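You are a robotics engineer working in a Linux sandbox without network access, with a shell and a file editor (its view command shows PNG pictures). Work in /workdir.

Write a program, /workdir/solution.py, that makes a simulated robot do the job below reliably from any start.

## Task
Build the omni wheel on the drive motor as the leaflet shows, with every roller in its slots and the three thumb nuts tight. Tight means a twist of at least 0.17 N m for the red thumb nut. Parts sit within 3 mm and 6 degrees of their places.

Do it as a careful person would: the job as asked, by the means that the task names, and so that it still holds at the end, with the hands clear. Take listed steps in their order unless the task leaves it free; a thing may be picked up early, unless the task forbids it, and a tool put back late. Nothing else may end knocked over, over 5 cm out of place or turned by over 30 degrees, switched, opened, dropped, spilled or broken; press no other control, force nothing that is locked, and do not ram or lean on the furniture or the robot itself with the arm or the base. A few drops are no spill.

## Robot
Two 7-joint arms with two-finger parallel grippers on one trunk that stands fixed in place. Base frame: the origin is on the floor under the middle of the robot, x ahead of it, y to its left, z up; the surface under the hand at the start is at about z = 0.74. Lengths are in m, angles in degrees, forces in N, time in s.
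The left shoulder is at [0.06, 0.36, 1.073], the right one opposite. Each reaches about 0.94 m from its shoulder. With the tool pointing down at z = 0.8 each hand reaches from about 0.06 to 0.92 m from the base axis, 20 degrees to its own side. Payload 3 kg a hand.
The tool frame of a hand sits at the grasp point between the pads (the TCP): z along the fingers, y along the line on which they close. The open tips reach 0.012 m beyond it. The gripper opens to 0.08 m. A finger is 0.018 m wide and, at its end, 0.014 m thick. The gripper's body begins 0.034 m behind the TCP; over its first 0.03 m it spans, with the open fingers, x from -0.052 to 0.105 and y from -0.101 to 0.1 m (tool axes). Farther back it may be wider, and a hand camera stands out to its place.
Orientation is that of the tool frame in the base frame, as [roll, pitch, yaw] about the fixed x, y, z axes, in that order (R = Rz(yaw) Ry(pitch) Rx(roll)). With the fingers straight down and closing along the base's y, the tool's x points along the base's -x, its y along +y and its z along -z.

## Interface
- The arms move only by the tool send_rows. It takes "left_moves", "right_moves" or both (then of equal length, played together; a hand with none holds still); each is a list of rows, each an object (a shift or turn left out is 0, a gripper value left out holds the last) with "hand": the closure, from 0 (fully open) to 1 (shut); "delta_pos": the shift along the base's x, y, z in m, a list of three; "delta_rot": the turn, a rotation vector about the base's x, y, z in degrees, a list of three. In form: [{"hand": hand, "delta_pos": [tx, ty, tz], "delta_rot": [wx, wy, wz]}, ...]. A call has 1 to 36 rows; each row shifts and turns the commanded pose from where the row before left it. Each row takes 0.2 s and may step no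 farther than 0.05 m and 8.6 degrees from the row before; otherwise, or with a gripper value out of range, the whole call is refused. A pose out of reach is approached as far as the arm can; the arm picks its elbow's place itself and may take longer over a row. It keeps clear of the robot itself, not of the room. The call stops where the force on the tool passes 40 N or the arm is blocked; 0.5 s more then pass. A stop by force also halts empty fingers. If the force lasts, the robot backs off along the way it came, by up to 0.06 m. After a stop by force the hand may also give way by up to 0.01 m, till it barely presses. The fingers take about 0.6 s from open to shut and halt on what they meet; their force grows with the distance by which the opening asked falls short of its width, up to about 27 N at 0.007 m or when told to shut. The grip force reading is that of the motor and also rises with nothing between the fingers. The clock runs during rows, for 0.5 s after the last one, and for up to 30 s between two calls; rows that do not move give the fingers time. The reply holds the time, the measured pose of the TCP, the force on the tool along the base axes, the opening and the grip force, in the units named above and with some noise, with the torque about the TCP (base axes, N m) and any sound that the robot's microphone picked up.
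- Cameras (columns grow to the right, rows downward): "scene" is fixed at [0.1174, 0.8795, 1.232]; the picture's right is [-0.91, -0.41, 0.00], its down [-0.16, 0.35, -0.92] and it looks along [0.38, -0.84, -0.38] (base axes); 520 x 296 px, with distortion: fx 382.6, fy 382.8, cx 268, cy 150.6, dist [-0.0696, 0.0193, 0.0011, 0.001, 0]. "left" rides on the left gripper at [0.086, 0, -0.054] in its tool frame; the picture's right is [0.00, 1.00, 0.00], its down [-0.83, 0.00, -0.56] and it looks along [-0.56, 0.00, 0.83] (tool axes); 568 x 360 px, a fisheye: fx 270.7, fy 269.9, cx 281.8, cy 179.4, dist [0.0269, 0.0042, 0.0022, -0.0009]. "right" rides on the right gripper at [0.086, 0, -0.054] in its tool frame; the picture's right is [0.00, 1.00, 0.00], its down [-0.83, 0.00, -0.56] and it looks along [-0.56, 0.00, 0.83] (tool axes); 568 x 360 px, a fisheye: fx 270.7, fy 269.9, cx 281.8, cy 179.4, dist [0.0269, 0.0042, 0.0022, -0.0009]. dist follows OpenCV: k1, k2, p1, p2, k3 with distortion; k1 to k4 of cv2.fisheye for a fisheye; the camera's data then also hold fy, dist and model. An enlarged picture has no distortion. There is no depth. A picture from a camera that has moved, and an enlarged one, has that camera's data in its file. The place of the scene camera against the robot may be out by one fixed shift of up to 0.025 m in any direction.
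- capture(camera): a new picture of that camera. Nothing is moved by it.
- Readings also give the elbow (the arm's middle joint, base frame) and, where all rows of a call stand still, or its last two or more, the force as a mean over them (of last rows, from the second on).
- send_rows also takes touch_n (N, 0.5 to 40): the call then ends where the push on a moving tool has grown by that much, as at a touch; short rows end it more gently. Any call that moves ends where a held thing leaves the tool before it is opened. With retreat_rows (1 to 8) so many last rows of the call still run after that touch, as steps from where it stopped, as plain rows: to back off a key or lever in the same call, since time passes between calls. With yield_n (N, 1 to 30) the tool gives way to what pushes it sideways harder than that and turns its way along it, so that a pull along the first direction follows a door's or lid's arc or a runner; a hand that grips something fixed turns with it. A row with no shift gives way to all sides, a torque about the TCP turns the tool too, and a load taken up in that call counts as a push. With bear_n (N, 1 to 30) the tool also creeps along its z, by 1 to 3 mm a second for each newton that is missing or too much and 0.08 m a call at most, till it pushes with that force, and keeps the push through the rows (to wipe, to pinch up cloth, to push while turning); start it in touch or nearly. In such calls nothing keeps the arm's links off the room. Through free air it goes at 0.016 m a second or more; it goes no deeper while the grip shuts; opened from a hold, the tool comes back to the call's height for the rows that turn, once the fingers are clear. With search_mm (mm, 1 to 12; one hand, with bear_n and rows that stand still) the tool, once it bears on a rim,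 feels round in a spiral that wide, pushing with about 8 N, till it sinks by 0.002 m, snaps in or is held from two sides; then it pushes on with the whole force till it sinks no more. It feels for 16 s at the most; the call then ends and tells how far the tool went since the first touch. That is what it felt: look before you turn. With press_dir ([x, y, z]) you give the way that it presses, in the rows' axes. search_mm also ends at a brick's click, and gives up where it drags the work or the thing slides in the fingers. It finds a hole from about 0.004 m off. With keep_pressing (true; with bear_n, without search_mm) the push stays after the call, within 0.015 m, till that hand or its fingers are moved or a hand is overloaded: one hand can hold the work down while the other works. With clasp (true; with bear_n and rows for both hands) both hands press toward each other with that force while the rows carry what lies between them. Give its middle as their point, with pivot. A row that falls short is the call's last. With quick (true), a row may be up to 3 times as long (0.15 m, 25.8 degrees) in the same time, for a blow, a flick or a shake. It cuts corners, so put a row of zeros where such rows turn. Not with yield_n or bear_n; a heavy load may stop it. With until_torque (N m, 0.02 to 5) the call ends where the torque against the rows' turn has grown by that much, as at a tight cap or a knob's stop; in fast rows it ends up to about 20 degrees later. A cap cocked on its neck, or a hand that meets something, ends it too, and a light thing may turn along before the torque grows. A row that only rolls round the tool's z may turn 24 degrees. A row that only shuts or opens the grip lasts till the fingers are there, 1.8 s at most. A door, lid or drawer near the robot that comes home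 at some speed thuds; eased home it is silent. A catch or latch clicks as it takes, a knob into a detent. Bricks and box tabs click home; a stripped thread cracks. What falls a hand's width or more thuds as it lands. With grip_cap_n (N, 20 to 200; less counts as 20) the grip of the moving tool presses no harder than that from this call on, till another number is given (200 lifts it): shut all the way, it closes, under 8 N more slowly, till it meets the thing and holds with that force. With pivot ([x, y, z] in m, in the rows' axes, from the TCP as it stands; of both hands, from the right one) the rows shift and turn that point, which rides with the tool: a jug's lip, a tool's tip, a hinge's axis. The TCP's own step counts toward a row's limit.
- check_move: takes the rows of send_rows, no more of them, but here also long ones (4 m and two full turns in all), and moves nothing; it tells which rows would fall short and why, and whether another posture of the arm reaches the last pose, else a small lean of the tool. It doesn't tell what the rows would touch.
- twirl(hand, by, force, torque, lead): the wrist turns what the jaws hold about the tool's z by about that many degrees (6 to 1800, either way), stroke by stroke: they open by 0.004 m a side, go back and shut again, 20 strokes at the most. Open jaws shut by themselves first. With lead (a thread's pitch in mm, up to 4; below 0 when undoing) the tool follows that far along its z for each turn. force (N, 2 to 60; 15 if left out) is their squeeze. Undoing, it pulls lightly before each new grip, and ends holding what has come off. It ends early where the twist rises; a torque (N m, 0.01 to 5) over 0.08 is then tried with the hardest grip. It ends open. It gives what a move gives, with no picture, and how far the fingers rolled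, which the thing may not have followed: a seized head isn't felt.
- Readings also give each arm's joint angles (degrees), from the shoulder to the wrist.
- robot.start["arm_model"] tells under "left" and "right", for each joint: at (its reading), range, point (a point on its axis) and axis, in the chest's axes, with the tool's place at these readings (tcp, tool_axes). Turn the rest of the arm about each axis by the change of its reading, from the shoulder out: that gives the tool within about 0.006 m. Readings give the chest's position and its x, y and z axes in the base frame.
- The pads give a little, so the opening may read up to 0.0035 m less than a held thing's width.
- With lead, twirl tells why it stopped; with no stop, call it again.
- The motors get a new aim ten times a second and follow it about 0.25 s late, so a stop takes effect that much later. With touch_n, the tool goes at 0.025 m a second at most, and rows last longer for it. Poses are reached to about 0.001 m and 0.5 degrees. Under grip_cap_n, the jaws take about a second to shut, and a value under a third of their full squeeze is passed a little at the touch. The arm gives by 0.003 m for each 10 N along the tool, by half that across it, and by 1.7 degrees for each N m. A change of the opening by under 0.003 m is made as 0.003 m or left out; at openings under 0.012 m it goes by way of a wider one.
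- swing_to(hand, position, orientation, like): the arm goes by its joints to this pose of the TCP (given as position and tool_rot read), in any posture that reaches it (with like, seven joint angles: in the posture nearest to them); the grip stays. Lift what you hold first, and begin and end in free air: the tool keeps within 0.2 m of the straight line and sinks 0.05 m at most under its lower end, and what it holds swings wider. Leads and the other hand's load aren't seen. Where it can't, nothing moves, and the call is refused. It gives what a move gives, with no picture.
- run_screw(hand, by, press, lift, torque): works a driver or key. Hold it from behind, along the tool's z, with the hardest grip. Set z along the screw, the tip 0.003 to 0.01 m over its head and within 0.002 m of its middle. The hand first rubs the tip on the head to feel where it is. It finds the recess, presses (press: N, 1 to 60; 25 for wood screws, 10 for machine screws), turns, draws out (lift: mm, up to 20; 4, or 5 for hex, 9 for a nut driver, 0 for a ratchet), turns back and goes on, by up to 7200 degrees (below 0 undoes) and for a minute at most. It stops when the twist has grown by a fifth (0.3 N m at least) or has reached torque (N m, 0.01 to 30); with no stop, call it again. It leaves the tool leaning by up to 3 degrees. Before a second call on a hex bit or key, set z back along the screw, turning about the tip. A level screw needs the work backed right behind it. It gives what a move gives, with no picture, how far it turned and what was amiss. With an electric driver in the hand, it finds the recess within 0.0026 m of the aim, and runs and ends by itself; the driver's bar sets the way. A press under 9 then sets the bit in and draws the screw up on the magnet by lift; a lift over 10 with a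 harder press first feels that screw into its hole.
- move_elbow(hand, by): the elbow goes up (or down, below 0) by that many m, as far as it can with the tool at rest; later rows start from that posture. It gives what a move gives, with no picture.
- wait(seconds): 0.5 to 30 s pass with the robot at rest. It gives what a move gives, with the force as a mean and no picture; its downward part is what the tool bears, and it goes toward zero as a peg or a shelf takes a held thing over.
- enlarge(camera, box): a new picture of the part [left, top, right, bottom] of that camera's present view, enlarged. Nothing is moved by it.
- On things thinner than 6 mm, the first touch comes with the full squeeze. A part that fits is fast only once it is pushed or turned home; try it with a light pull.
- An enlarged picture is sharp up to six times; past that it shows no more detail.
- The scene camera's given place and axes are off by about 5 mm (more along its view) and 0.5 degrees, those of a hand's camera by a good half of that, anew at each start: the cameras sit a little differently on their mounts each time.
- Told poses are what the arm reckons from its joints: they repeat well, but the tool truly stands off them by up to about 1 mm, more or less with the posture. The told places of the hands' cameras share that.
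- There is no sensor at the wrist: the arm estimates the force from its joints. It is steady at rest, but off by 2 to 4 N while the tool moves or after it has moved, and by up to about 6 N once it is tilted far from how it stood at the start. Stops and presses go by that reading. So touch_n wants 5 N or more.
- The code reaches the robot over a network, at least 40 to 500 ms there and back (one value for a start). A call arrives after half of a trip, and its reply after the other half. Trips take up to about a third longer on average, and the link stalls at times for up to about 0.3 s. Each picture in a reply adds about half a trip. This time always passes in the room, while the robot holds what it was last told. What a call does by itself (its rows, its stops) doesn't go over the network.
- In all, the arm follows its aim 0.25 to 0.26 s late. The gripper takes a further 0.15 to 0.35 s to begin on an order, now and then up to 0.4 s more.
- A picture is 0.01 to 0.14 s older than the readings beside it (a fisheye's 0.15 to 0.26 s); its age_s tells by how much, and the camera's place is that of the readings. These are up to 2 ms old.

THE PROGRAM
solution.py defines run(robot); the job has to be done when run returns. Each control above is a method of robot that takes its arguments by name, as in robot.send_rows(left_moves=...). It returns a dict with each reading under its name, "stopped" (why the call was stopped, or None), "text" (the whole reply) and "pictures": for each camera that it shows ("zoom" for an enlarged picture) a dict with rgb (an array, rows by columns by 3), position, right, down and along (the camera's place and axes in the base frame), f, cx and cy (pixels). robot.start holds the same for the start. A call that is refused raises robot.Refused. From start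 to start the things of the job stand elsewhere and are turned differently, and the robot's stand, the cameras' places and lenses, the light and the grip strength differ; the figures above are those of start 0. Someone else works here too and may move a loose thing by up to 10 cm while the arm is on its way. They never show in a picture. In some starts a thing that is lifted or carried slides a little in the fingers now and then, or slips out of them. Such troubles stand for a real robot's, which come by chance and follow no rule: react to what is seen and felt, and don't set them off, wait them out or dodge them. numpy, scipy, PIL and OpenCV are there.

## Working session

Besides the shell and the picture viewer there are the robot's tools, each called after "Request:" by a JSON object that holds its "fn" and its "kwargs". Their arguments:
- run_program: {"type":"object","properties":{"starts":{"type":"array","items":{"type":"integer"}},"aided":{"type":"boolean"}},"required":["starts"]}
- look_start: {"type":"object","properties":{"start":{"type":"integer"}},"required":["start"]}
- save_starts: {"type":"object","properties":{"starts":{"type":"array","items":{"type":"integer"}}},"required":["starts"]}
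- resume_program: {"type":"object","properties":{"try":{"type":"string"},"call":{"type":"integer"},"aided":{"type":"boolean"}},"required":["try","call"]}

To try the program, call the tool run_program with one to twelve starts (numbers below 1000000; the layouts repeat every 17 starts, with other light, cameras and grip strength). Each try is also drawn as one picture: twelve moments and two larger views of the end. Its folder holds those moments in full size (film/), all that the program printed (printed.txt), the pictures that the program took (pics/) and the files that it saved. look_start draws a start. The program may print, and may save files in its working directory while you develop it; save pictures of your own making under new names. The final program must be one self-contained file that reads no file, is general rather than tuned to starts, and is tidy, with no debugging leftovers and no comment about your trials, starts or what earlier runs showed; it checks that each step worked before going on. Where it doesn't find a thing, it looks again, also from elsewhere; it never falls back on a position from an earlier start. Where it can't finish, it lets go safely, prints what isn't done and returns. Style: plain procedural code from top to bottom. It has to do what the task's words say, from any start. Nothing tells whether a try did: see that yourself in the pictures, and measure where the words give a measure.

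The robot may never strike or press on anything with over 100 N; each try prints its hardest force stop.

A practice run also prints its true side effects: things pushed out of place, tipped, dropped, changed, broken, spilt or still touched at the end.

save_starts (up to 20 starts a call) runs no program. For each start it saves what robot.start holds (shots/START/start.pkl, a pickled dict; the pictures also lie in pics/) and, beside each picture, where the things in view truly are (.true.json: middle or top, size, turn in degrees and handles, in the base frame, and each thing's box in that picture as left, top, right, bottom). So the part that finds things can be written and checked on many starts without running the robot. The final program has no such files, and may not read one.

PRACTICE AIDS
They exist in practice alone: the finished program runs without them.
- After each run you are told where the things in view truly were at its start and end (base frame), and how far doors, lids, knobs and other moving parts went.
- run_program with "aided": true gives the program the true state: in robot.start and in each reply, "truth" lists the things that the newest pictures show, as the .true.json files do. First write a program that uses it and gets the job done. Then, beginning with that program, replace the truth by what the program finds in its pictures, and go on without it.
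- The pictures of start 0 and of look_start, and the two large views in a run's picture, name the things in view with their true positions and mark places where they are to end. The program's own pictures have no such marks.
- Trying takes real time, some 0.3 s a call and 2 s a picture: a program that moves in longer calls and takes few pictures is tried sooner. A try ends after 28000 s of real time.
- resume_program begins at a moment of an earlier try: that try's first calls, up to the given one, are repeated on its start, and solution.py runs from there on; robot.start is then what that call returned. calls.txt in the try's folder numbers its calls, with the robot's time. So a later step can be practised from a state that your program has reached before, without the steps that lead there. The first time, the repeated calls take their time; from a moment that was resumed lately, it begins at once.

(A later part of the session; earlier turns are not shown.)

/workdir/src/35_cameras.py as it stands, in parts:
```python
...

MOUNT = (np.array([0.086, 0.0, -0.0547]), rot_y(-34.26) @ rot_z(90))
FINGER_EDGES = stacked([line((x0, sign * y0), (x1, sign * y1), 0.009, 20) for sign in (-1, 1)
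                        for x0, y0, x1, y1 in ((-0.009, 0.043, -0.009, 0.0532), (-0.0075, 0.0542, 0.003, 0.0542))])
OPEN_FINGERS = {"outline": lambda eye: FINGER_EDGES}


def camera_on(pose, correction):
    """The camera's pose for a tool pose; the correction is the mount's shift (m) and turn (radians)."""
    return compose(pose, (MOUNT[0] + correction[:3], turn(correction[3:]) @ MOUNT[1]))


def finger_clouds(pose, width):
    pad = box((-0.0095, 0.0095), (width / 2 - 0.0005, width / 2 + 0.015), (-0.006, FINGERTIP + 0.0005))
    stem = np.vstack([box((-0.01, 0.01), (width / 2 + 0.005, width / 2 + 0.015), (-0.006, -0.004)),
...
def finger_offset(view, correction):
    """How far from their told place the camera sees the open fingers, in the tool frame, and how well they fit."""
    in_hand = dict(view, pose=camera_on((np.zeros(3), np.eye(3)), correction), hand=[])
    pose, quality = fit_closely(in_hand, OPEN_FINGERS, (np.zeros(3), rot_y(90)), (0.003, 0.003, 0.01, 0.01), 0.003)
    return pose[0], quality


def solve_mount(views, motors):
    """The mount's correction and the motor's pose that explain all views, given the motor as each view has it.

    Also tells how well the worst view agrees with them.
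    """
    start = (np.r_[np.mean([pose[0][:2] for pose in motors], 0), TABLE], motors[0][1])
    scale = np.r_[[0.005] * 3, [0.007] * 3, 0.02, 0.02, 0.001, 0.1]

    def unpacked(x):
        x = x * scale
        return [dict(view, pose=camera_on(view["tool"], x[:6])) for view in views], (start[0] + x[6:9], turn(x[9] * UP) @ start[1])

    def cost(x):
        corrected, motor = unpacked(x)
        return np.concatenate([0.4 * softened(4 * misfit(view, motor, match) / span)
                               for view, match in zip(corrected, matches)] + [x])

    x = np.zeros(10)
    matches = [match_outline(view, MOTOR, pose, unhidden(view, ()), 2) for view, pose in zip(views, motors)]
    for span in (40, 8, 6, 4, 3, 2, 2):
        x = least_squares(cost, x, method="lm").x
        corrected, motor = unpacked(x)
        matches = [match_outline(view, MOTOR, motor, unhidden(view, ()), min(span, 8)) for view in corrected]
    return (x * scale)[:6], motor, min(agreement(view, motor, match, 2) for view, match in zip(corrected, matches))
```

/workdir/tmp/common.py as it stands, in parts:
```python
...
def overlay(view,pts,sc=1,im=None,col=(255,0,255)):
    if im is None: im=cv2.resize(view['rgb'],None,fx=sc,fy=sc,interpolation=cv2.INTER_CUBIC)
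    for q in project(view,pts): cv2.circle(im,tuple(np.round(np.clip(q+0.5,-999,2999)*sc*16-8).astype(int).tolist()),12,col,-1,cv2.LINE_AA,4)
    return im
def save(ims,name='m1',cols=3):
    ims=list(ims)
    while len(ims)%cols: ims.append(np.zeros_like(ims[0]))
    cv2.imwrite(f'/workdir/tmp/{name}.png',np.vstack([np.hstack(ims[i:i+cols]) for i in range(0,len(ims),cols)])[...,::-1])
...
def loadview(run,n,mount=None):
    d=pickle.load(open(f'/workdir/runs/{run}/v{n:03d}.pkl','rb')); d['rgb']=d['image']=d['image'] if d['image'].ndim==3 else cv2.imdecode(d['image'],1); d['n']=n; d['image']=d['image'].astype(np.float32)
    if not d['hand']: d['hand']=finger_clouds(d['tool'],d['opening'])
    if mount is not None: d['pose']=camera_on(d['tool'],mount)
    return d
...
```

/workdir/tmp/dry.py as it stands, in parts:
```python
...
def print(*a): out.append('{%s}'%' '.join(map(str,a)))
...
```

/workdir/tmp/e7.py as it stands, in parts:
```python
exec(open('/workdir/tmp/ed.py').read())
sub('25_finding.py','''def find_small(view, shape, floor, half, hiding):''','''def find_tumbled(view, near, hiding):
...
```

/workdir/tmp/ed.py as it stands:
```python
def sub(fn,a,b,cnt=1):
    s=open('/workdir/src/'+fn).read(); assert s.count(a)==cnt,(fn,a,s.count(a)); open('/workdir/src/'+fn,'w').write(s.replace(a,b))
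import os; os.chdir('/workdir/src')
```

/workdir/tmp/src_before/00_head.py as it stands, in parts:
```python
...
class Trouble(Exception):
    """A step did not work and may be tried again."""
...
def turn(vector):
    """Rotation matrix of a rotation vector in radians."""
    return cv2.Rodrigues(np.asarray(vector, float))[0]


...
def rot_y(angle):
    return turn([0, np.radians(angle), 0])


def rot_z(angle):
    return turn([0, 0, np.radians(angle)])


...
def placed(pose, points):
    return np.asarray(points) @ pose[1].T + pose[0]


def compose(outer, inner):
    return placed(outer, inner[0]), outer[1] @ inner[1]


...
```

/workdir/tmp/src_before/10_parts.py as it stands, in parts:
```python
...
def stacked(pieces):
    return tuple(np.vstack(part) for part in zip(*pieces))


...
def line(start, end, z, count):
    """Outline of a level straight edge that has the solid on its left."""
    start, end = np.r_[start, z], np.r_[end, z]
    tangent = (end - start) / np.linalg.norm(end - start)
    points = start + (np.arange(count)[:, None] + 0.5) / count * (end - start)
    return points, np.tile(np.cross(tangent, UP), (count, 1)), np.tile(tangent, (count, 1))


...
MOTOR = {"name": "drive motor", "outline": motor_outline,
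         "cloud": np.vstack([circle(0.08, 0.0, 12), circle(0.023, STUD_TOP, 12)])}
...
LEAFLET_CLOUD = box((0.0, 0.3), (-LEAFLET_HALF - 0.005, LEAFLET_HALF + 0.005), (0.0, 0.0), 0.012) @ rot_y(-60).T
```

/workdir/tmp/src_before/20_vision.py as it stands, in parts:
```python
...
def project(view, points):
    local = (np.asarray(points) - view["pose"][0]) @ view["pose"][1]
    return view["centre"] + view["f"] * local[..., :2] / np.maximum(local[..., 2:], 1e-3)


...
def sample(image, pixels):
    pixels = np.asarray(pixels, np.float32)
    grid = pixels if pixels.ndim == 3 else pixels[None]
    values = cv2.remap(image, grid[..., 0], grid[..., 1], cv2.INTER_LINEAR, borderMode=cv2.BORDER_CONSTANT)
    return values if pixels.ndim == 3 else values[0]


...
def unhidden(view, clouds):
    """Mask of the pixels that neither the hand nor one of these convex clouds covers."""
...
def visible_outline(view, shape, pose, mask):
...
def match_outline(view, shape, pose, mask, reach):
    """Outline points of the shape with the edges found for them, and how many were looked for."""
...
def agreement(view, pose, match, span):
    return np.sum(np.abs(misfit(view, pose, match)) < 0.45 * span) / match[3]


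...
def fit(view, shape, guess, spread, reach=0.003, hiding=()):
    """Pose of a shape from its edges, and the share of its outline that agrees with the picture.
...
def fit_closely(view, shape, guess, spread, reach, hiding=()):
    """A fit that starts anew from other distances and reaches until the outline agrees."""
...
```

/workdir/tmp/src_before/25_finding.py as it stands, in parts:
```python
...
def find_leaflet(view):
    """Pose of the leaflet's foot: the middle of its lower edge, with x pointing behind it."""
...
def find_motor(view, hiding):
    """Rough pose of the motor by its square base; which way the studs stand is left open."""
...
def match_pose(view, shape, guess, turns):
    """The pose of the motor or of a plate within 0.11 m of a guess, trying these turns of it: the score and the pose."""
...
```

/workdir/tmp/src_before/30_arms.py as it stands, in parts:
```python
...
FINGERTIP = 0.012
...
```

Request:
{"fn": "run_program", "kwargs": {"starts": [109,116,107,112,117,111]}}

```text
start 109: the program ran to its end; ended at 45 s after 28 calls; force stops 0; side effects: none; picture: runs/031_start109/film.png
truly, at the start (base frame, m): drive motor middle [0.494, -0.029, 0.806], turned 87.0 degrees; brass bush middle [0.338, 0.025, 0.762], turned -147.0 degrees; grey star plate middle [0.387, 0.171, 0.746], turned -121.0 degrees; orange star plate middle [0.579, 0.147, 0.754], turned 178.0 degrees; white star plate middle [0.535, 0.378, 0.744], turned 167.0 degrees; clamp ring middle [0.333, -0.213, 0.743], turned -178.0 degrees; blue roller middle [0.625, -0.04, 0.752], turned -20.0 degrees; blue roller middle [0.443, -0.353, 0.754], turned 164.0 degrees; blue roller middle [0.52, -0.531, 0.752], turned 138.0 degrees; blue roller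 middle [0.354, -0.348, 0.752], turned 104.0 degrees; blue roller middle [0.65, -0.396, 0.752], turned 64.0 degrees; blue roller middle [0.423, -0.27, 0.752], turned -15.0 degrees; blue roller middle [0.531, -0.278, 0.758], turned -27.0 degrees; blue roller middle [0.33, -0.054, 0.752], turned -101.0 degrees; blue roller middle [0.429, -0.508, 0.752], turned -133.0 degrees; blue roller middle [0.543, -0.189, 0.758], turned -74.0 degrees
truly, at the end (base frame, m): drive motor middle [0.494, -0.029, 0.806], turned 87.0 degrees; brass bush middle [0.338, 0.025, 0.762], turned -147.0 degrees; grey star plate middle [0.387, 0.171, 0.746], turned -121.0 degrees; orange star plate middle [0.579, 0.147, 0.754], turned 178.0 degrees; white star plate middle [0.535, 0.378, 0.744], turned 167.0 degrees; clamp ring middle [0.333, -0.213, 0.743], turned -178.0 degrees; blue roller middle [0.625, -0.04, 0.752], turned -20.0 degrees; blue roller middle [0.443, -0.353, 0.754], turned 164.0 degrees; blue roller middle [0.52, -0.531, 0.752], turned 138.0 degrees; blue roller middle [0.354, -0.348, 0.752], turned 104.0 degrees; blue roller middle [0.65, -0.396, 0.752], turned 64.0 degrees; blue roller middle [0.423, -0.27, 0.752], turned -15.0 degrees; blue roller middle [0.531, -0.278, 0.758], turned -27.0 degrees; blue roller middle [0.33, -0.054, 0.752], turned -101.0 degrees; blue roller middle [0.429, -0.508, 0.752], turned -133.0 degrees; blue roller middle [0.543, -0.189, 0.758], turned -74.0 degrees
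crash

start 116: the program ran to its end; ended at 33 s after 26 calls; force stops 0; side effects: none; picture: runs/031_start116/film.png
truly, at the start (base frame, m): drive motor middle [0.468, 0.076, 0.806], turned -7.0 degrees; brass bush middle [0.317, -0.088, 0.762], turned -131.0 degrees; grey star plate middle [0.339, 0.25, 0.746], turned -78.0 degrees; orange star plate middle [0.546, 0.26, 0.754], turned -9.0 degrees; white star plate middle [0.403, 0.446, 0.744], turned -94.0 degrees; clamp ring middle [0.305, 0.077, 0.743], turned -90.0 degrees; blue roller middle [0.421, -0.255, 0.758], turned -137.0 degrees; blue roller middle [0.293, -0.306, 0.752], turned 67.0 degrees; blue roller middle [0.363, -0.416, 0.752], turned 59.0 degrees; blue roller middle [0.678, -0.401, 0.752], turned -69.0 degrees; blue roller middle [0.271, -0.183, 0.752], turned 99.0 degrees; blue roller middle [0.521, -0.443, 0.752], turned -13.0 degrees; blue roller middle [0.676, -0.215, 0.752], turned -57.0 degrees; blue roller middle [0.62, 0.061, 0.752], turned 41.0 degrees; blue roller middle [0.429, -0.16, 0.758], turned 103.0 degrees; blue roller middle [0.304, 0.072, 0.755], turned -141.0 degrees
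truly, at the end (base frame, m): drive motor middle [0.468, 0.076, 0.806], turned -7.0 degrees; brass bush middle [0.317, -0.088, 0.762], turned -131.0 degrees; grey star plate middle [0.339, 0.25, 0.746], turned -78.0 degrees; orange star plate middle [0.546, 0.26, 0.754], turned -9.0 degrees; white star plate middle [0.403, 0.446, 0.744], turned -94.0 degrees; clamp ring middle [0.305, 0.077, 0.743], turned -90.0 degrees; blue roller middle [0.421, -0.255, 0.758], turned -137.0 degrees; blue roller middle [0.293, -0.306, 0.752], turned 67.0 degrees; blue roller middle [0.363, -0.416, 0.752], turned 59.0 degrees; blue roller middle [0.678, -0.401, 0.752], turned -69.0 degrees; blue roller middle [0.271, -0.183, 0.752], turned 99.0 degrees; blue roller middle [0.521, -0.443, 0.752], turned -13.0 degrees; blue roller middle [0.676, -0.215, 0.752], turned -57.0 degrees; blue roller middle [0.62, 0.061, 0.752], turned 41.0 degrees; blue roller middle [0.429, -0.16, 0.758], turned 103.0 degrees; blue roller middle [0.304, 0.072, 0.755], turned -141.0 degrees
crash

start 107: the program ran to its end; ended at 32 s after 26 calls; force stops 0; side effects: none; picture: runs/031_start107/film.png
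truly, at the start (base frame, m): drive motor middle [0.421, 0.057, 0.806], turned -88.0 degrees; brass bush middle [0.301, 0.118, 0.762], turned -112.0 degrees; grey star plate middle [0.3, 0.235, 0.746], turned -98.0 degrees; orange star plate middle [0.482, 0.282, 0.754], turned -93.0 degrees; white star plate middle [0.505, 0.477, 0.744], turned -30.0 degrees; clamp ring middle [0.269, 0.017, 0.743], turned -81.0 degrees; blue roller middle [0.266, -0.2, 0.752], turned 140.0 degrees; blue roller middle [0.337, -0.262, 0.752], turned 110.0 degrees; blue roller middle [0.212, -0.125, 0.752], turned -106.0 degrees; blue roller middle [0.564, -0.127, 0.752], turned 87.0 degrees; blue roller middle [0.234, -0.266, 0.752], turned -18.0 degrees; blue roller middle [0.302, -0.328, 0.752], turned 179.0 degrees; blue roller middle [0.287, -0.06, 0.752], turned -130.0 degrees; blue roller middle [0.215, 0.048, 0.752], turned 53.0 degrees; blue roller middle [0.368, -0.145, 0.758], turned -81.0 degrees; blue roller middle [0.34, 0.027, 0.752], turned -107.0 degrees
truly, at the end (base frame, m): drive motor middle [0.421, 0.057, 0.806], turned -88.0 degrees; brass bush middle [0.301, 0.118, 0.762], turned -112.0 degrees; grey star plate middle [0.3, 0.235, 0.746], turned -98.0 degrees; orange star plate middle [0.482, 0.282, 0.754], turned -93.0 degrees; white star plate middle [0.505, 0.477, 0.744], turned -30.0 degrees; clamp ring middle [0.269, 0.017, 0.743], turned -81.0 degrees; blue roller middle [0.266, -0.2, 0.752], turned 140.0 degrees; blue roller middle [0.337, -0.262, 0.752], turned 110.0 degrees; blue roller middle [0.212, -0.125, 0.752], turned -106.0 degrees; blue roller middle [0.564, -0.127, 0.752], turned 87.0 degrees; blue roller middle [0.234, -0.266,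 0.752], turned -18.0 degrees; blue roller middle [0.302, -0.328, 0.752], turned 179.0 degrees; blue roller middle [0.287, -0.06, 0.752], turned -130.0 degrees; blue roller middle [0.215, 0.048, 0.752], turned 53.0 degrees; blue roller middle [0.368, -0.145, 0.758], turned -81.0 degrees; blue roller middle [0.34, 0.027, 0.752], turned -107.0 degrees
crash

start 112: the program ran to its end; ended at 41 s after 28 calls; force stops 0; side effects: none; picture: runs/031_start112/film.png
truly, at the start (base frame, m): drive motor middle [0.509, 0.04, 0.806], turned 62.0 degrees; brass bush middle [0.393, 0.119, 0.762], turned 88.0 degrees; grey star plate middle [0.315, 0.26, 0.746], turned -138.0 degrees; orange star plate middle [0.517, 0.236, 0.754], turned -98.0 degrees; white star plate middle [0.525, 0.532, 0.744], turned -114.0 degrees; clamp ring middle [0.326, -0.002, 0.743], turned -78.0 degrees; blue roller middle [0.271, 0.09, 0.752], turned 157.0 degrees; blue roller middle [0.307, -0.312, 0.752], turned -104.0 degrees; blue roller middle [0.596, -0.27, 0.752], turned -113.0 degrees; blue roller middle [0.326, -0.005, 0.755], turned -63.0 degrees; blue roller middle [0.287, -0.099, 0.752], turned -19.0 degrees; blue roller middle [0.331, -0.384, 0.752], turned -174.0 degrees; blue roller middle [0.487, -0.317, 0.758], turned -68.0 degrees; blue roller middle [0.339, -0.31, 0.752], turned 97.0 degrees; blue roller middle [0.301, -0.165, 0.752], turned 140.0 degrees; blue roller middle [0.601, -0.105, 0.752], turned 99.0 degrees
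truly, at the end (base frame, m): drive motor middle [0.509, 0.04, 0.806], turned 62.0 degrees; brass bush middle [0.393, 0.119, 0.762], turned 88.0 degrees; grey star plate middle [0.315, 0.26, 0.746], turned -138.0 degrees; orange star plate middle [0.517, 0.236, 0.754], turned -98.0 degrees; white star plate middle [0.525, 0.532, 0.744], turned -114.0 degrees; clamp ring middle [0.326, -0.002, 0.743], turned -78.0 degrees; blue roller middle [0.271, 0.09, 0.752], turned 157.0 degrees; blue roller middle [0.307, -0.312, 0.752], turned -104.0 degrees; blue roller middle [0.596, -0.27, 0.752], turned -113.0 degrees; blue roller middle [0.326, -0.005, 0.755], turned -63.0 degrees; blue roller middle [0.287, -0.099, 0.752], turned -19.0 degrees; blue roller middle [0.331, -0.384, 0.752], turned -174.0 degrees; blue roller middle [0.487, -0.317, 0.758], turned -68.0 degrees; blue roller middle [0.339, -0.31, 0.752], turned 97.0 degrees; blue roller middle [0.301, -0.165, 0.752], turned 140.0 degrees; blue roller middle [0.601, -0.105, 0.752], turned 99.0 degrees
crash

start 117: the program ran to its end; ended at 37 s after 28 calls; force stops 0; side effects: none; picture: runs/031_start117/film.png
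truly, at the start (base frame, m): drive motor middle [0.461, 0.073, 0.806], turned -88.0 degrees; brass bush middle [0.357, -0.135, 0.762], turned 36.0 degrees; grey star plate middle [0.36, 0.249, 0.746], turned -70.0 degrees; orange star plate middle [0.558, 0.268, 0.754], turned -95.0 degrees; white star plate middle [0.371, 0.487, 0.744], turned 123.0 degrees; clamp ring middle [0.315, 0.015, 0.743], turned -80.0 degrees; blue roller middle [0.25, 0.019, 0.752], turned -81.0 degrees; blue roller middle [0.645, -0.124, 0.752], turned -164.0 degrees; blue roller middle [0.35, -0.343, 0.752], turned -141.0 degrees; blue roller middle [0.438, -0.341, 0.758], turned -30.0 degrees; blue roller middle [0.292, -0.065, 0.752], turned 39.0 degrees; blue roller middle [0.684, -0.189, 0.752], turned -9.0 degrees; blue roller middle [0.427, -0.102, 0.758], turned 93.0 degrees; blue roller middle [0.597, 0.088, 0.752], turned -32.0 degrees; blue roller middle [0.312, -0.263, 0.752], turned -126.0 degrees; blue roller middle [0.578, 0.026, 0.752], turned 178.0 degrees
truly, at the end (base frame, m): drive motor middle [0.461, 0.073, 0.806], turned -88.0 degrees; brass bush middle [0.357, -0.135, 0.762], turned 36.0 degrees; grey star plate middle [0.36, 0.249, 0.746], turned -70.0 degrees; orange star plate middle [0.558, 0.268, 0.754], turned -95.0 degrees; white star plate middle [0.371, 0.487, 0.744], turned 123.0 degrees; clamp ring middle [0.315, 0.015, 0.743], turned -80.0 degrees; blue roller middle [0.25, 0.019, 0.752], turned -81.0 degrees; blue roller middle [0.645, -0.124, 0.752], turned -164.0 degrees; blue roller middle [0.35, -0.343, 0.752], turned -141.0 degrees; blue roller middle [0.438, -0.341, 0.758], turned -30.0 degrees; blue roller middle [0.292, -0.065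, 0.752], turned 39.0 degrees; blue roller middle [0.684, -0.189, 0.752], turned -9.0 degrees; blue roller middle [0.427, -0.102, 0.758], turned 93.0 degrees; blue roller middle [0.597, 0.088, 0.752], turned -32.0 degrees; blue roller middle [0.312, -0.263, 0.752], turned -126.0 degrees; blue roller middle [0.578, 0.026, 0.752], turned 178.0 degrees
crash

start 111: the program ran to its end; ended at 40 s after 28 calls; force stops 0; side effects: none; picture: runs/031_start111/film.png
truly, at the start (base frame, m): drive motor middle [0.549, 0.058, 0.806], turned -77.0 degrees; brass bush middle [0.392, 0.097, 0.762], turned 75.0 degrees; grey star plate middle [0.339, 0.227, 0.746], turned -86.0 degrees; orange star plate middle [0.534, 0.296, 0.754], turned -93.0 degrees; white star plate middle [0.346, 0.436, 0.744], turned 17.0 degrees; clamp ring middle [0.305, 0.009, 0.743], turned -76.0 degrees; blue roller middle [0.639, -0.396, 0.752], turned -34.0 degrees; blue roller middle [0.418, -0.02, 0.752], turned 30.0 degrees; blue roller middle [0.542, -0.226, 0.758], turned 102.0 degrees; blue roller middle [0.291, -0.058, 0.752], turned 22.0 degrees; blue roller middle [0.279, -0.098, 0.752], turned -79.0 degrees; blue roller middle [0.423, -0.297, 0.758], turned -73.0 degrees; blue roller middle [0.355, -0.082, 0.752], turned -152.0 degrees; blue roller middle [0.62, -0.264, 0.752], turned 151.0 degrees; blue roller middle [0.382, 0.017, 0.752], turned 99.0 degrees; blue roller middle [0.552, -0.024, 0.752], turned -5.0 degrees
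truly, at the end (base frame, m): drive motor middle [0.549, 0.058, 0.806], turned -77.0 degrees; brass bush middle [0.392, 0.097, 0.762], turned 75.0 degrees; grey star plate middle [0.339, 0.227, 0.746], turned -86.0 degrees; orange star plate middle [0.534, 0.296, 0.754], turned -93.0 degrees; white star plate middle [0.346, 0.436, 0.744], turned 17.0 degrees; clamp ring middle [0.305, 0.009, 0.743], turned -76.0 degrees; blue roller middle [0.639, -0.396, 0.752], turned -34.0 degrees; blue roller middle [0.418, -0.02, 0.752], turned 30.0 degrees; blue roller middle [0.542, -0.226, 0.758], turned 102.0 degrees; blue roller middle [0.291, -0.058, 0.752], turned 22.0 degrees; blue roller middle [0.279, -0.098, 0.752], turned -79.0 degrees; blue roller middle [0.423, -0.297, 0.758], turned -73.0 degrees; blue roller middle [0.355, -0.082, 0.752], turned -152.0 degrees; blue roller middle [0.62, -0.264, 0.752], turned 151.0 degrees; blue roller middle [0.382, 0.017, 0.752], turned 99.0 degrees; blue roller middle [0.552, -0.024, 0.752], turned -5.0 degrees
crash
```

```bash
cd /workdir && tail -3 runs/031_start109/log.txt; cat > tmp/fo.py <<'E'
exec(open('/workdir/tmp/common.py').read())
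import os
def calib(run,first):
    fn='/workdir/tmp/cal_%s_%d.pkl'%(run,first)
    if os.path.exists(fn): return pickle.load(open(fn,'rb'))
    v0=loadview(run,0); leaflet=find_leaflet(v0); motor=find_motor(v0,[placed(leaflet,LEAFLET_CLOUD)])
    views=[loadview(run,first+2*k) for k in range(4)]
    options = [[match_pose(view, MOTOR, motor, (angle - 2, angle, angle + 2)) for view in views] for angle in (0, 90, 180, 270)]
    best = max(options, key=lambda option: sum(score for score, _ in option))
    poses = [fit(view, MOTOR, guess, (0.003, 0.005, 0.4, 2))[0] for view, (_, guess) in zip(views, best)]
    r=solve_mount(views, poses); pickle.dump(r,open(fn,'wb')); return r
if __name__=='__main__':
  ims=[]
  for S in (109,116,107,112,117,111):
    run='031_start%d'%S
    c,m,q=calib(run,1); print(S,c[:3]*1000,np.degrees(c[3:]),'q %.2f'%q,m[0]*1000)
    for k in range(4):
        v=loadview(run,2+2*k); o,q=finger_offset(v,c); o=o*1000
        print('    ',v['opening'],o,'q %.2f'%q,'perp %.2f along %.2f'%(0.63*o[0]+0.77*o[2],-0.77*o[0]+0.63*o[2]))
        if k==0:
            ih=dict(v,pose=camera_on((np.zeros(3),np.eye(3)),c)); im=overlay(ih,placed((o/1000,rot_y(90)),FINGER_EDGES[0]),2); ims.append(im[380:820])
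  save(ims[:4],cols=1)
E
python3 tmp/fo.py
```

```text
                                                ~~~~~^^^^^^^^
KeyError: 'name'

109 [-4.53  0.77  6.47] [0.23 1.08 0.31] q 0.43 [496.33 -29.27 740.36]
     0.0801 [-2.32  1.69  0.1 ] q 0.80 perp -1.39 along 1.85
     0.0801 [-5.7  -0.71  2.31] q 0.76 perp -1.82 along 5.85
     0.0801 [-2.13  1.67  0.18] q 0.75 perp -1.20 along 1.75
     0.0801 [-2.09  1.67 -0.35] q 0.74 perp -1.58 along 1.38
116 [ 1.14  5.02 -0.06] [0.11 0.29 0.74] q 0.71 [469.42  76.72 738.57]
     0.08 [0.29 0.01 0.98] q 0.84 perp 0.93 along 0.39
     0.08 [0.42 0.13 0.81] q 0.80 perp 0.89 along 0.19
     0.08 [0.61 0.05 0.78] q 0.75 perp 0.99 along 0.02
     0.08 [-3.04 -2.72  3.91] q 0.74 perp 1.10 along 4.81
107 [-0.39 -0.45  5.36] [-0.15 -0.3  -0.41] q 0.72 [420.62  56.27 739.8 ]
     0.08 [ 0.33 -0.55  0.26] q 1.00 perp 0.40 along -0.09
     0.08 [ 0.28 -0.51  0.14] q 0.85 perp 0.29 along -0.12
     0.08 [ 0.46 -0.55  0.46] q 0.78 perp 0.65 along -0.07
     0.08 [ 0.42 -0.57  0.19] q 0.97 perp 0.41 along -0.20
112 [ 2.14 -0.26  3.2 ] [ 0.14 -0.18  0.06] q 0.74 [509.99  40.6  739.19]
     0.08 [ 0.42 -0.02  1.39] q 1.00 perp 1.33 along 0.55
     0.08 [-3.09  2.62  4.  ] q 0.86 perp 1.14 along 4.90
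     0.08 [ 0.7  -0.04  1.51] q 0.89 perp 1.60 along 0.41
     0.08 [-3.04 -2.62  4.15] q 0.94 perp 1.28 along 4.95
117 [2.39 5.32 0.26] [ 0.02 -0.16  0.04] q 0.72 [461.57  73.26 740.07]
     0.0799 [-3.26  1.94  3.33] q 0.90 perp 0.51 along 4.61
     0.0799 [-3.06  2.03  3.05] q 0.97 perp 0.42 along 4.28
     0.0799 [ 0.77 -0.34  2.64] q 0.95 perp 2.52 along 1.07
     0.0799 [-3.13  2.02  2.94] q 0.86 perp 0.30 along 4.26
111 [-4.45 -0.95  7.95] [ 0.1  -0.45 -0.4 ] q 0.69 [549.4   56.84 739.8 ]
     0.0799 [ 1.08 -0.28  1.06] q 0.97 perp 1.50 along -0.16
     0.0799 [ 1.18 -0.27  0.71] q 0.82 perp 1.29 along -0.46
     0.0799 [ 1.21 -0.22  0.8 ] q 0.97 perp 1.38 along -0.43
     0.0799 [-5.85 -0.21  6.46] q 1.00 perp 1.29 along 8.57
```

View /workdir/tmp/m1.png

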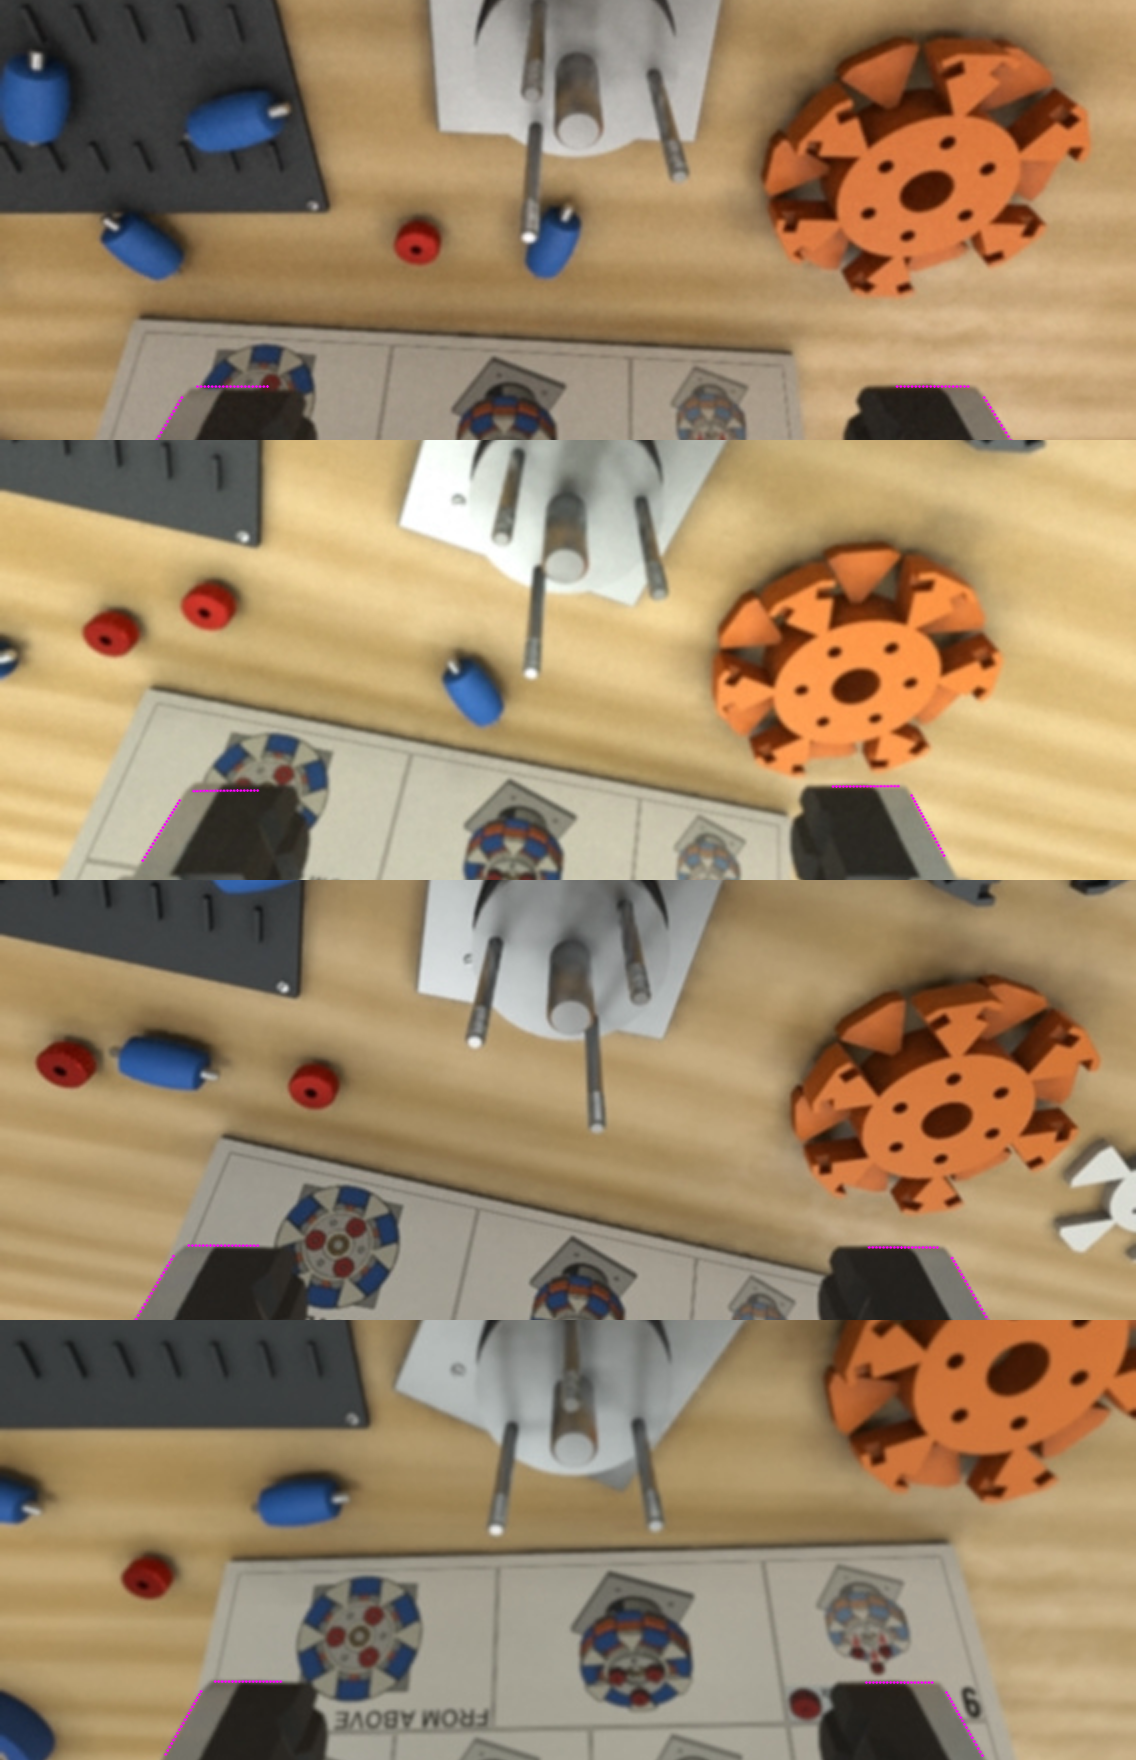

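```bash
cd /workdir && cat > tmp/fo2.py <<'E'
exec(open('/workdir/tmp/fo.py').read().split("if __name__")[0])
ims=[]
for S in (109,116,107,112,117,111):
    run='031_start%d'%S
    c,m,q=calib(run,1)
    vs=[loadview(run,2+2*k) for k in range(4)]
    print(S,[(round(v['f'],1),v['centre'].round(1).tolist()) for v in vs],vs[0]['image'].shape)
    comp=np.max([v['image'] for v in vs],0)
    ih=dict(vs[0],image=comp,pose=camera_on((np.zeros(3),np.eye(3)),c))
    ys,zs=np.meshgrid(np.r_[np.arange(-0.064,-0.034,0.0001),np.arange(0.034,0.064,0.0001)],np.arange(0.018,-0.014,-0.0001))
    im=sample(comp,project(ih,np.stack([np.full_like(ys,0.009),ys,zs],-1)))
    im=np.clip(255*(im/255)**0.6,0,255).astype(np.uint8).copy()
    for y in (-0.0542,-0.049,-0.04,0.04,0.049,0.0542):
        u=np.argmin(abs(ys[0]-y)); im[::6,u]=(255,0,255)
    im[90,::6]=(255,0,255); im[180,::6]=(255,0,255)
    ims.append(im)
save(ims,cols=2)
E
python3 tmp/fo2.py
```

```text
109 [(323.5, [284.5, 269.2]), (323.5, [284.5, 269.2]), (323.5, [284.5, 269.2]), (323.5, [284.5, 269.2])] (568, 568, 3)
116 [(323.5, [284.5, 269.2]), (323.5, [284.5, 269.2]), (323.5, [284.5, 269.2]), (323.5, [284.5, 269.2])] (568, 568, 3)
107 [(323.5, [284.5, 268.2]), (323.5, [284.5, 269.2]), (323.5, [284.5, 269.2]), (323.5, [284.5, 269.2])] (568, 568, 3)
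112 [(323.5, [284.5, 269.2]), (323.5, [284.5, 269.2]), (323.5, [284.5, 269.2]), (323.5, [284.5, 269.2])] (568, 568, 3)
117 [(323.5, [284.5, 269.2]), (323.5, [284.5, 268.2]), (323.5, [284.5, 269.2]), (323.5, [284.5, 269.2])] (568, 568, 3)
111 [(323.5, [284.5, 269.2]), (323.5, [284.5, 269.2]), (323.5, [284.5, 269.2]), (323.5, [284.5, 269.2])] (568, 568, 3)
```

View /workdir/tmp/m1.png

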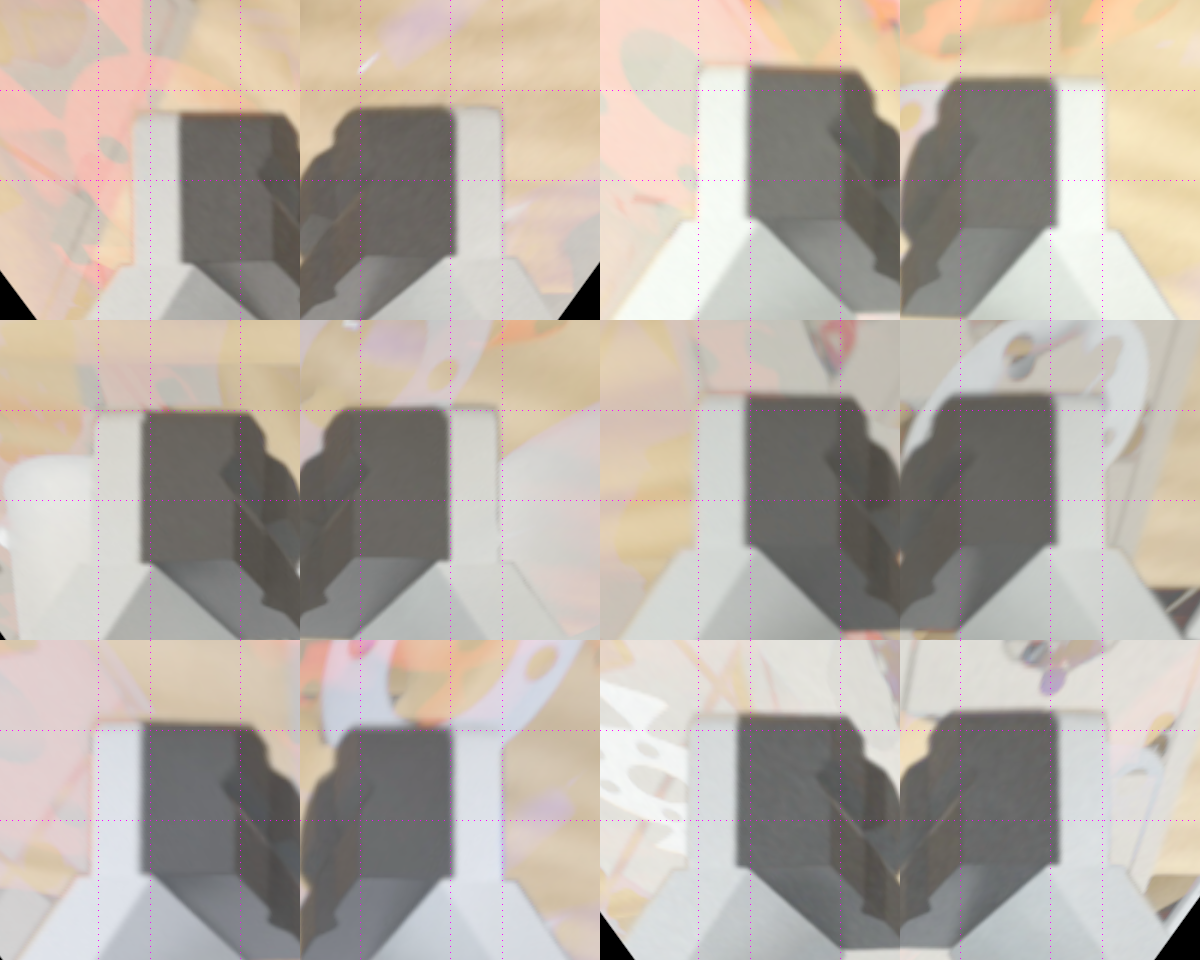

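```bash
cd /workdir && cat > tmp/fo3.py <<'E'
exec(open('/workdir/tmp/fo.py').read().split("if __name__")[0])
run='031_start109'; c,m,q=calib(run,1); ims=[]
for k in range(4):
    v=loadview(run,1+2*k,c); pts=visible_outline(v,MOTOR,m,unhidden(v,()))[0]
    im=overlay(v,placed(m,pts),1); ims.append(im)
    mt=match_outline(v,MOTOR,m,unhidden(v,()),2); print(agreement(v,m,mt,2))
    p,qq=fit_closely(v,MOTOR,m,(0.003,0.005,0.4,2),0.003); print((p[0]-m[0])*1000,Rotation.from_matrix(p[1]@m[1].T).as_rotvec(degrees=True),qq)
save(ims,cols=2)
print(pickle.load(open('/workdir/tmp/m109.pkl','rb')))
E
python3 tmp/fo3.py; sed -n '/^def match_pose/,/^def /p' src/25_finding.py
```

```text
0.5356200527704486
[-3.84 -0.15  0.09] [-0.13  2.36 -0.31] 0.8915343915343915
0.42779291553133514
[-1.49 -1.27  0.18] [-0.7   0.86 -0.41] 0.8913043478260869
0.5447368421052632
[-0.18  1.31 -0.27] [ 0.88  0.04 -0.35] 0.8052631578947368
0.8133971291866029
[-0.06  0.07 -0.22] [0.02 0.04 0.05] 0.8086124401913876
{'right': array([-0.  , -0.  ,  0.01, -0.01,  0.01, -0.01]), 'left': array([ 0.01, -0.  , -0.  ,  0.  , -0.  , -0.  ])}
def match_pose(view, shape, guess, turns):
    """The pose of the motor or of a plate within 0.11 m of a guess, trying these turns of it: the score and the pose."""
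    frames = [rot_z(angle) @ guess[1] for angle in turns]
    middle = FLANGE_TOP * UP * (shape is MOTOR)
    outlines = []
    for frame in frames:
        points, normals, tangents = shape["outline"](placed(inverse((guess[0], frame)), view["pose"][0]))
        outlines.append((points @ frame.T - middle, normals @ frame.T, tangents @ frame.T))
    score, number, place = match_edges(view, outlines, guess[0] + middle, 0.11, 0.0008, ())
    return score, (place - middle, frames[number])
```

View /workdir/tmp/m1.png

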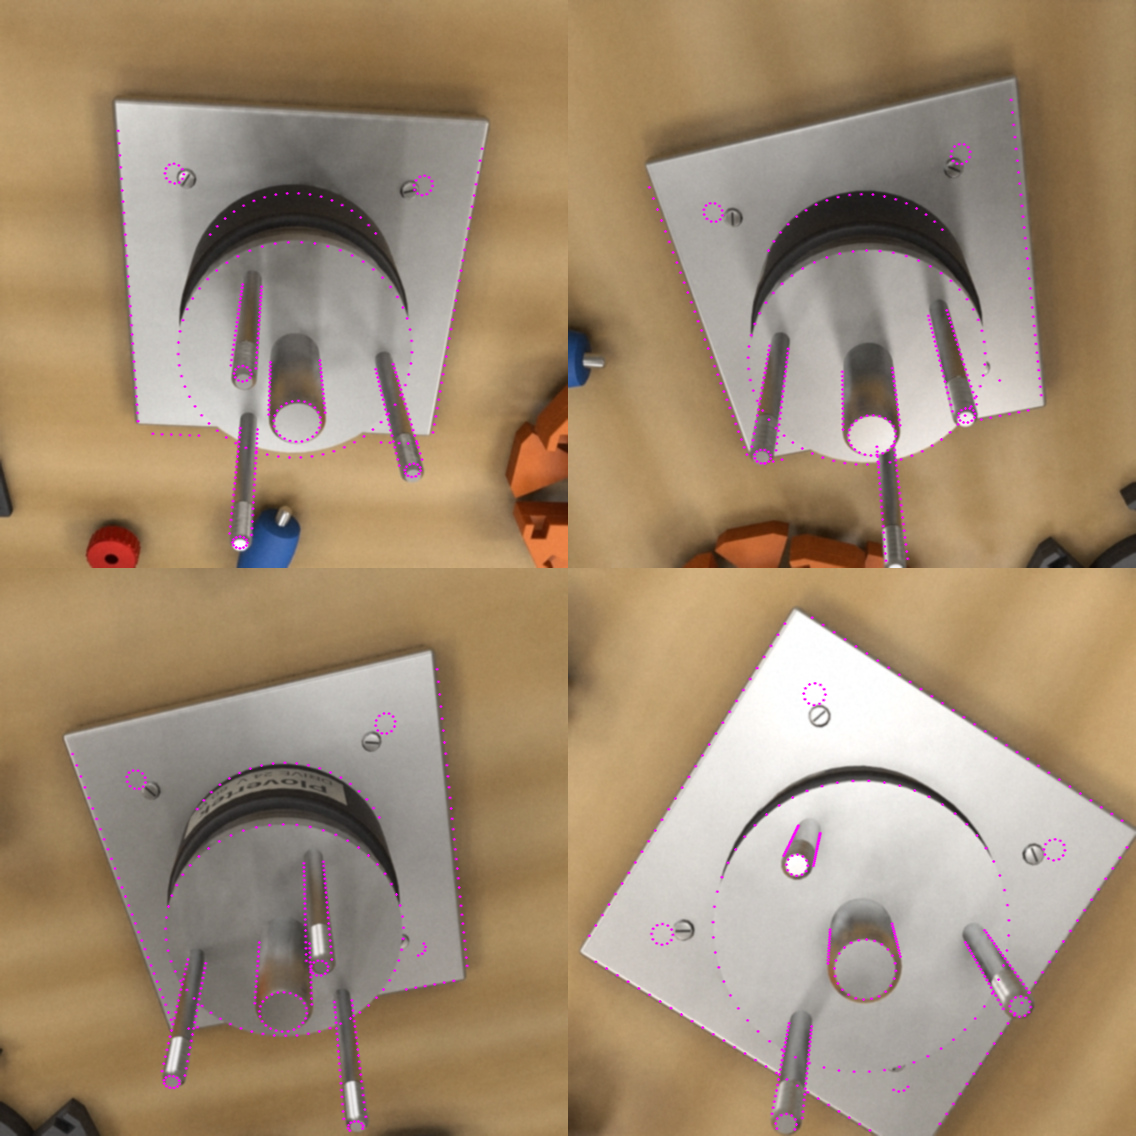

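```bash
cd /workdir && rm -rf src && cp -r tmp/src_before src && cat > tmp/e1.py <<'E'
exec(open('/workdir/tmp/ed.py').read())
sub('35_cameras.py','''MOUNT = (np.array([0.086, 0.0, -0.0547]), rot_y(-34.26) @ rot_z(90))


def camera_on(pose, correction):
    """The camera's pose for a tool pose; the correction is the mount's shift (m) and turn (radians)."""
    return compose(pose, (MOUNT[0] + correction[:3], turn(correction[3:]) @ MOUNT[1]))
''','''MOUNT = (np.array([0.086, 0.0, -0.0547]), rot_y(-34.26) @ rot_z(90))


def pad_edges(sign):
    """The end and the back of an open finger's black pad, in a frame that has z along the tool's x."""
    end = (-FINGERTIP, sign * 0.042), (-FINGERTIP, sign * 0.0485)
    back = (-0.0075, sign * 0.0495), (0.004, sign * 0.0495)
    return stacked([line(*end[::-sign], 0.006, 20), line(*back[::-sign], 0.009, 20)])


PAD_EDGES = stacked([pad_edges(-1), pad_edges(1)])
PADS = {"outline": lambda eye: PAD_EDGES, "tint": (-0.6, -0.6, -0.6)}
''')
sub('35_cameras.py','''def solve_mount(views, motors):''','''def mount_by_pads(views):
    """How the camera sits against the fingers, from pictures of the open pads."""
    places = []
    for view in views:
        pose, quality = fit_closely(dict(view, pose=MOUNT, hand=[]), PADS, (np.zeros(3), rot_y(90)), (0.006, 0.006, 0.5, 0.5), 0.007)
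        places += [pose[0]] * (quality > 0.8)
    if len(places) < 2:
        raise Trouble("the camera does not show the fingers well")
    return MOUNT[0] - np.median(places, 0), MOUNT[1]


def solve_mount(views, motors):''')
E
python3 tmp/e1.py; cat > tmp/fo4.py <<'E'
exec(open('/workdir/tmp/common.py').read())
print(PAD_EDGES[1][[0,20,40,60]]@rot_y(90).T, placed((np.zeros(3),rot_y(90)),PAD_EDGES[0][[0,20,40,60]])*1000)
for S in (109,116,107,112,117,111):
    run='031_start%d'%S; print(S)
    for k in range(4):
        v=loadview(run,2+2*k)
        pose,q=fit_closely(dict(v, pose=MOUNT, hand=[]), PADS, (np.zeros(3), rot_y(90)), (0.006, 0.006, 0.5, 0.5), 0.007); o=pose[0]*1000
        print('    ',o,'q %.2f'%q,'perp %.2f along %.2f'%(0.63*o[0]+0.77*o[2],-0.77*o[0]+0.63*o[2]),Rotation.from_matrix(pose[1]@rot_y(-90)).as_rotvec(degrees=True))
E
python3 tmp/fo4.py
```

```text
[[-0.  0.  1.]
 [ 0. -1.  0.]
 [-0.  0.  1.]
 [ 0.  1.  0.]] [[  6.   -42.16  12.  ]
 [  9.   -49.5    7.21]
 [  6.    48.34  12.  ]
 [  9.    49.5   -3.71]]
109
     [ 1.23  2.26 -7.62] q 0.84 perp -5.09 along -5.75 [-0.42 -0.26  1.05]
     [ 1.17  1.85 -8.81] q 1.00 perp -6.05 along -6.45 [ 0.38 -0.18  0.03]
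     [ 1.18  1.97 -9.09] q 1.00 perp -6.25 along -6.63 [ 0.22 -0.16  0.32]
     [ 1.17  1.83 -8.81] q 1.00 perp -6.05 along -6.45 [ 0.37 -0.14  0.02]
116
     [-1.4  -3.35  0.91] q 0.97 perp -0.18 along 1.65 [-0.14 -0.15  0.03]
     [-1.38 -3.31  0.76] q 1.00 perp -0.28 along 1.54 [-0.19 -0.21  0.08]
     [-1.4  -3.26  0.92] q 1.00 perp -0.17 along 1.66 [-0.08 -0.24  0.07]
     [-1.39 -3.31  0.92] q 1.00 perp -0.17 along 1.65 [-0.09 -0.25  0.  ]
107
     [ 0.87 -0.97 -5.3 ] q 1.00 perp -3.54 along -4.01 [0.15 0.04 0.06]
     [ 0.86 -1.03 -5.34] q 1.00 perp -3.57 along -4.02 [ 0.05  0.02 -0.07]
     [ 0.83 -0.85 -1.32] q 0.85 perp -0.49 along -1.47 [-0.28 -0.22  0.36]
     [ 0.86 -1.05 -5.39] q 0.93 perp -3.61 along -4.06 [ 0.07 -0.01 -0.13]
112
     [-1.73  0.55 -2.13] q 1.00 perp -2.73 along -0.01 [ 0.02 -0.16 -0.03]
     [-1.68  0.52 -2.2 ] q 1.00 perp -2.76 along -0.09 [-0.01 -0.23  0.01]
     [-1.72  0.06 -0.65] q 0.89 perp -1.58 along 0.92 [ 0.99 -0.3  -1.21]
     [-1.73  0.55 -2.16] q 0.85 perp -2.75 along -0.03 [ 0.07 -0.06  0.03]
117
     [-1.93 -5.46 -0.27] q 0.89 perp -1.42 along 1.32 [-0.11 -0.18  0.11]
     [-1.9  -5.51 -0.24] q 1.00 perp -1.39 along 1.31 [-0.15 -0.09  0.04]
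     [-1.97 -5.52  2.64] q 0.97 perp 0.79 along 3.18 [-0.04 -0.37 -0.02]
     [-2.08 -4.97  1.58] q 0.82 perp -0.09 along 2.60 [-1.19 -0.33  1.48]
111
     [ 5.84  0.05 -6.89] q 1.00 perp -1.63 along -8.84 [-0.09 -0.07  0.06]
     [ 5.82  0.03 -6.9 ] q 1.00 perp -1.64 along -8.83 [-0.09 -0.06  0.03]
     [ 5.83  0.08 -6.94] q 1.00 perp -1.67 along -8.86 [-0.15 -0.12  0.1 ]
     [ 5.8   0.11 -6.88] q 1.00 perp -1.64 along -8.80 [-0.06 -0.09  0.17]
```

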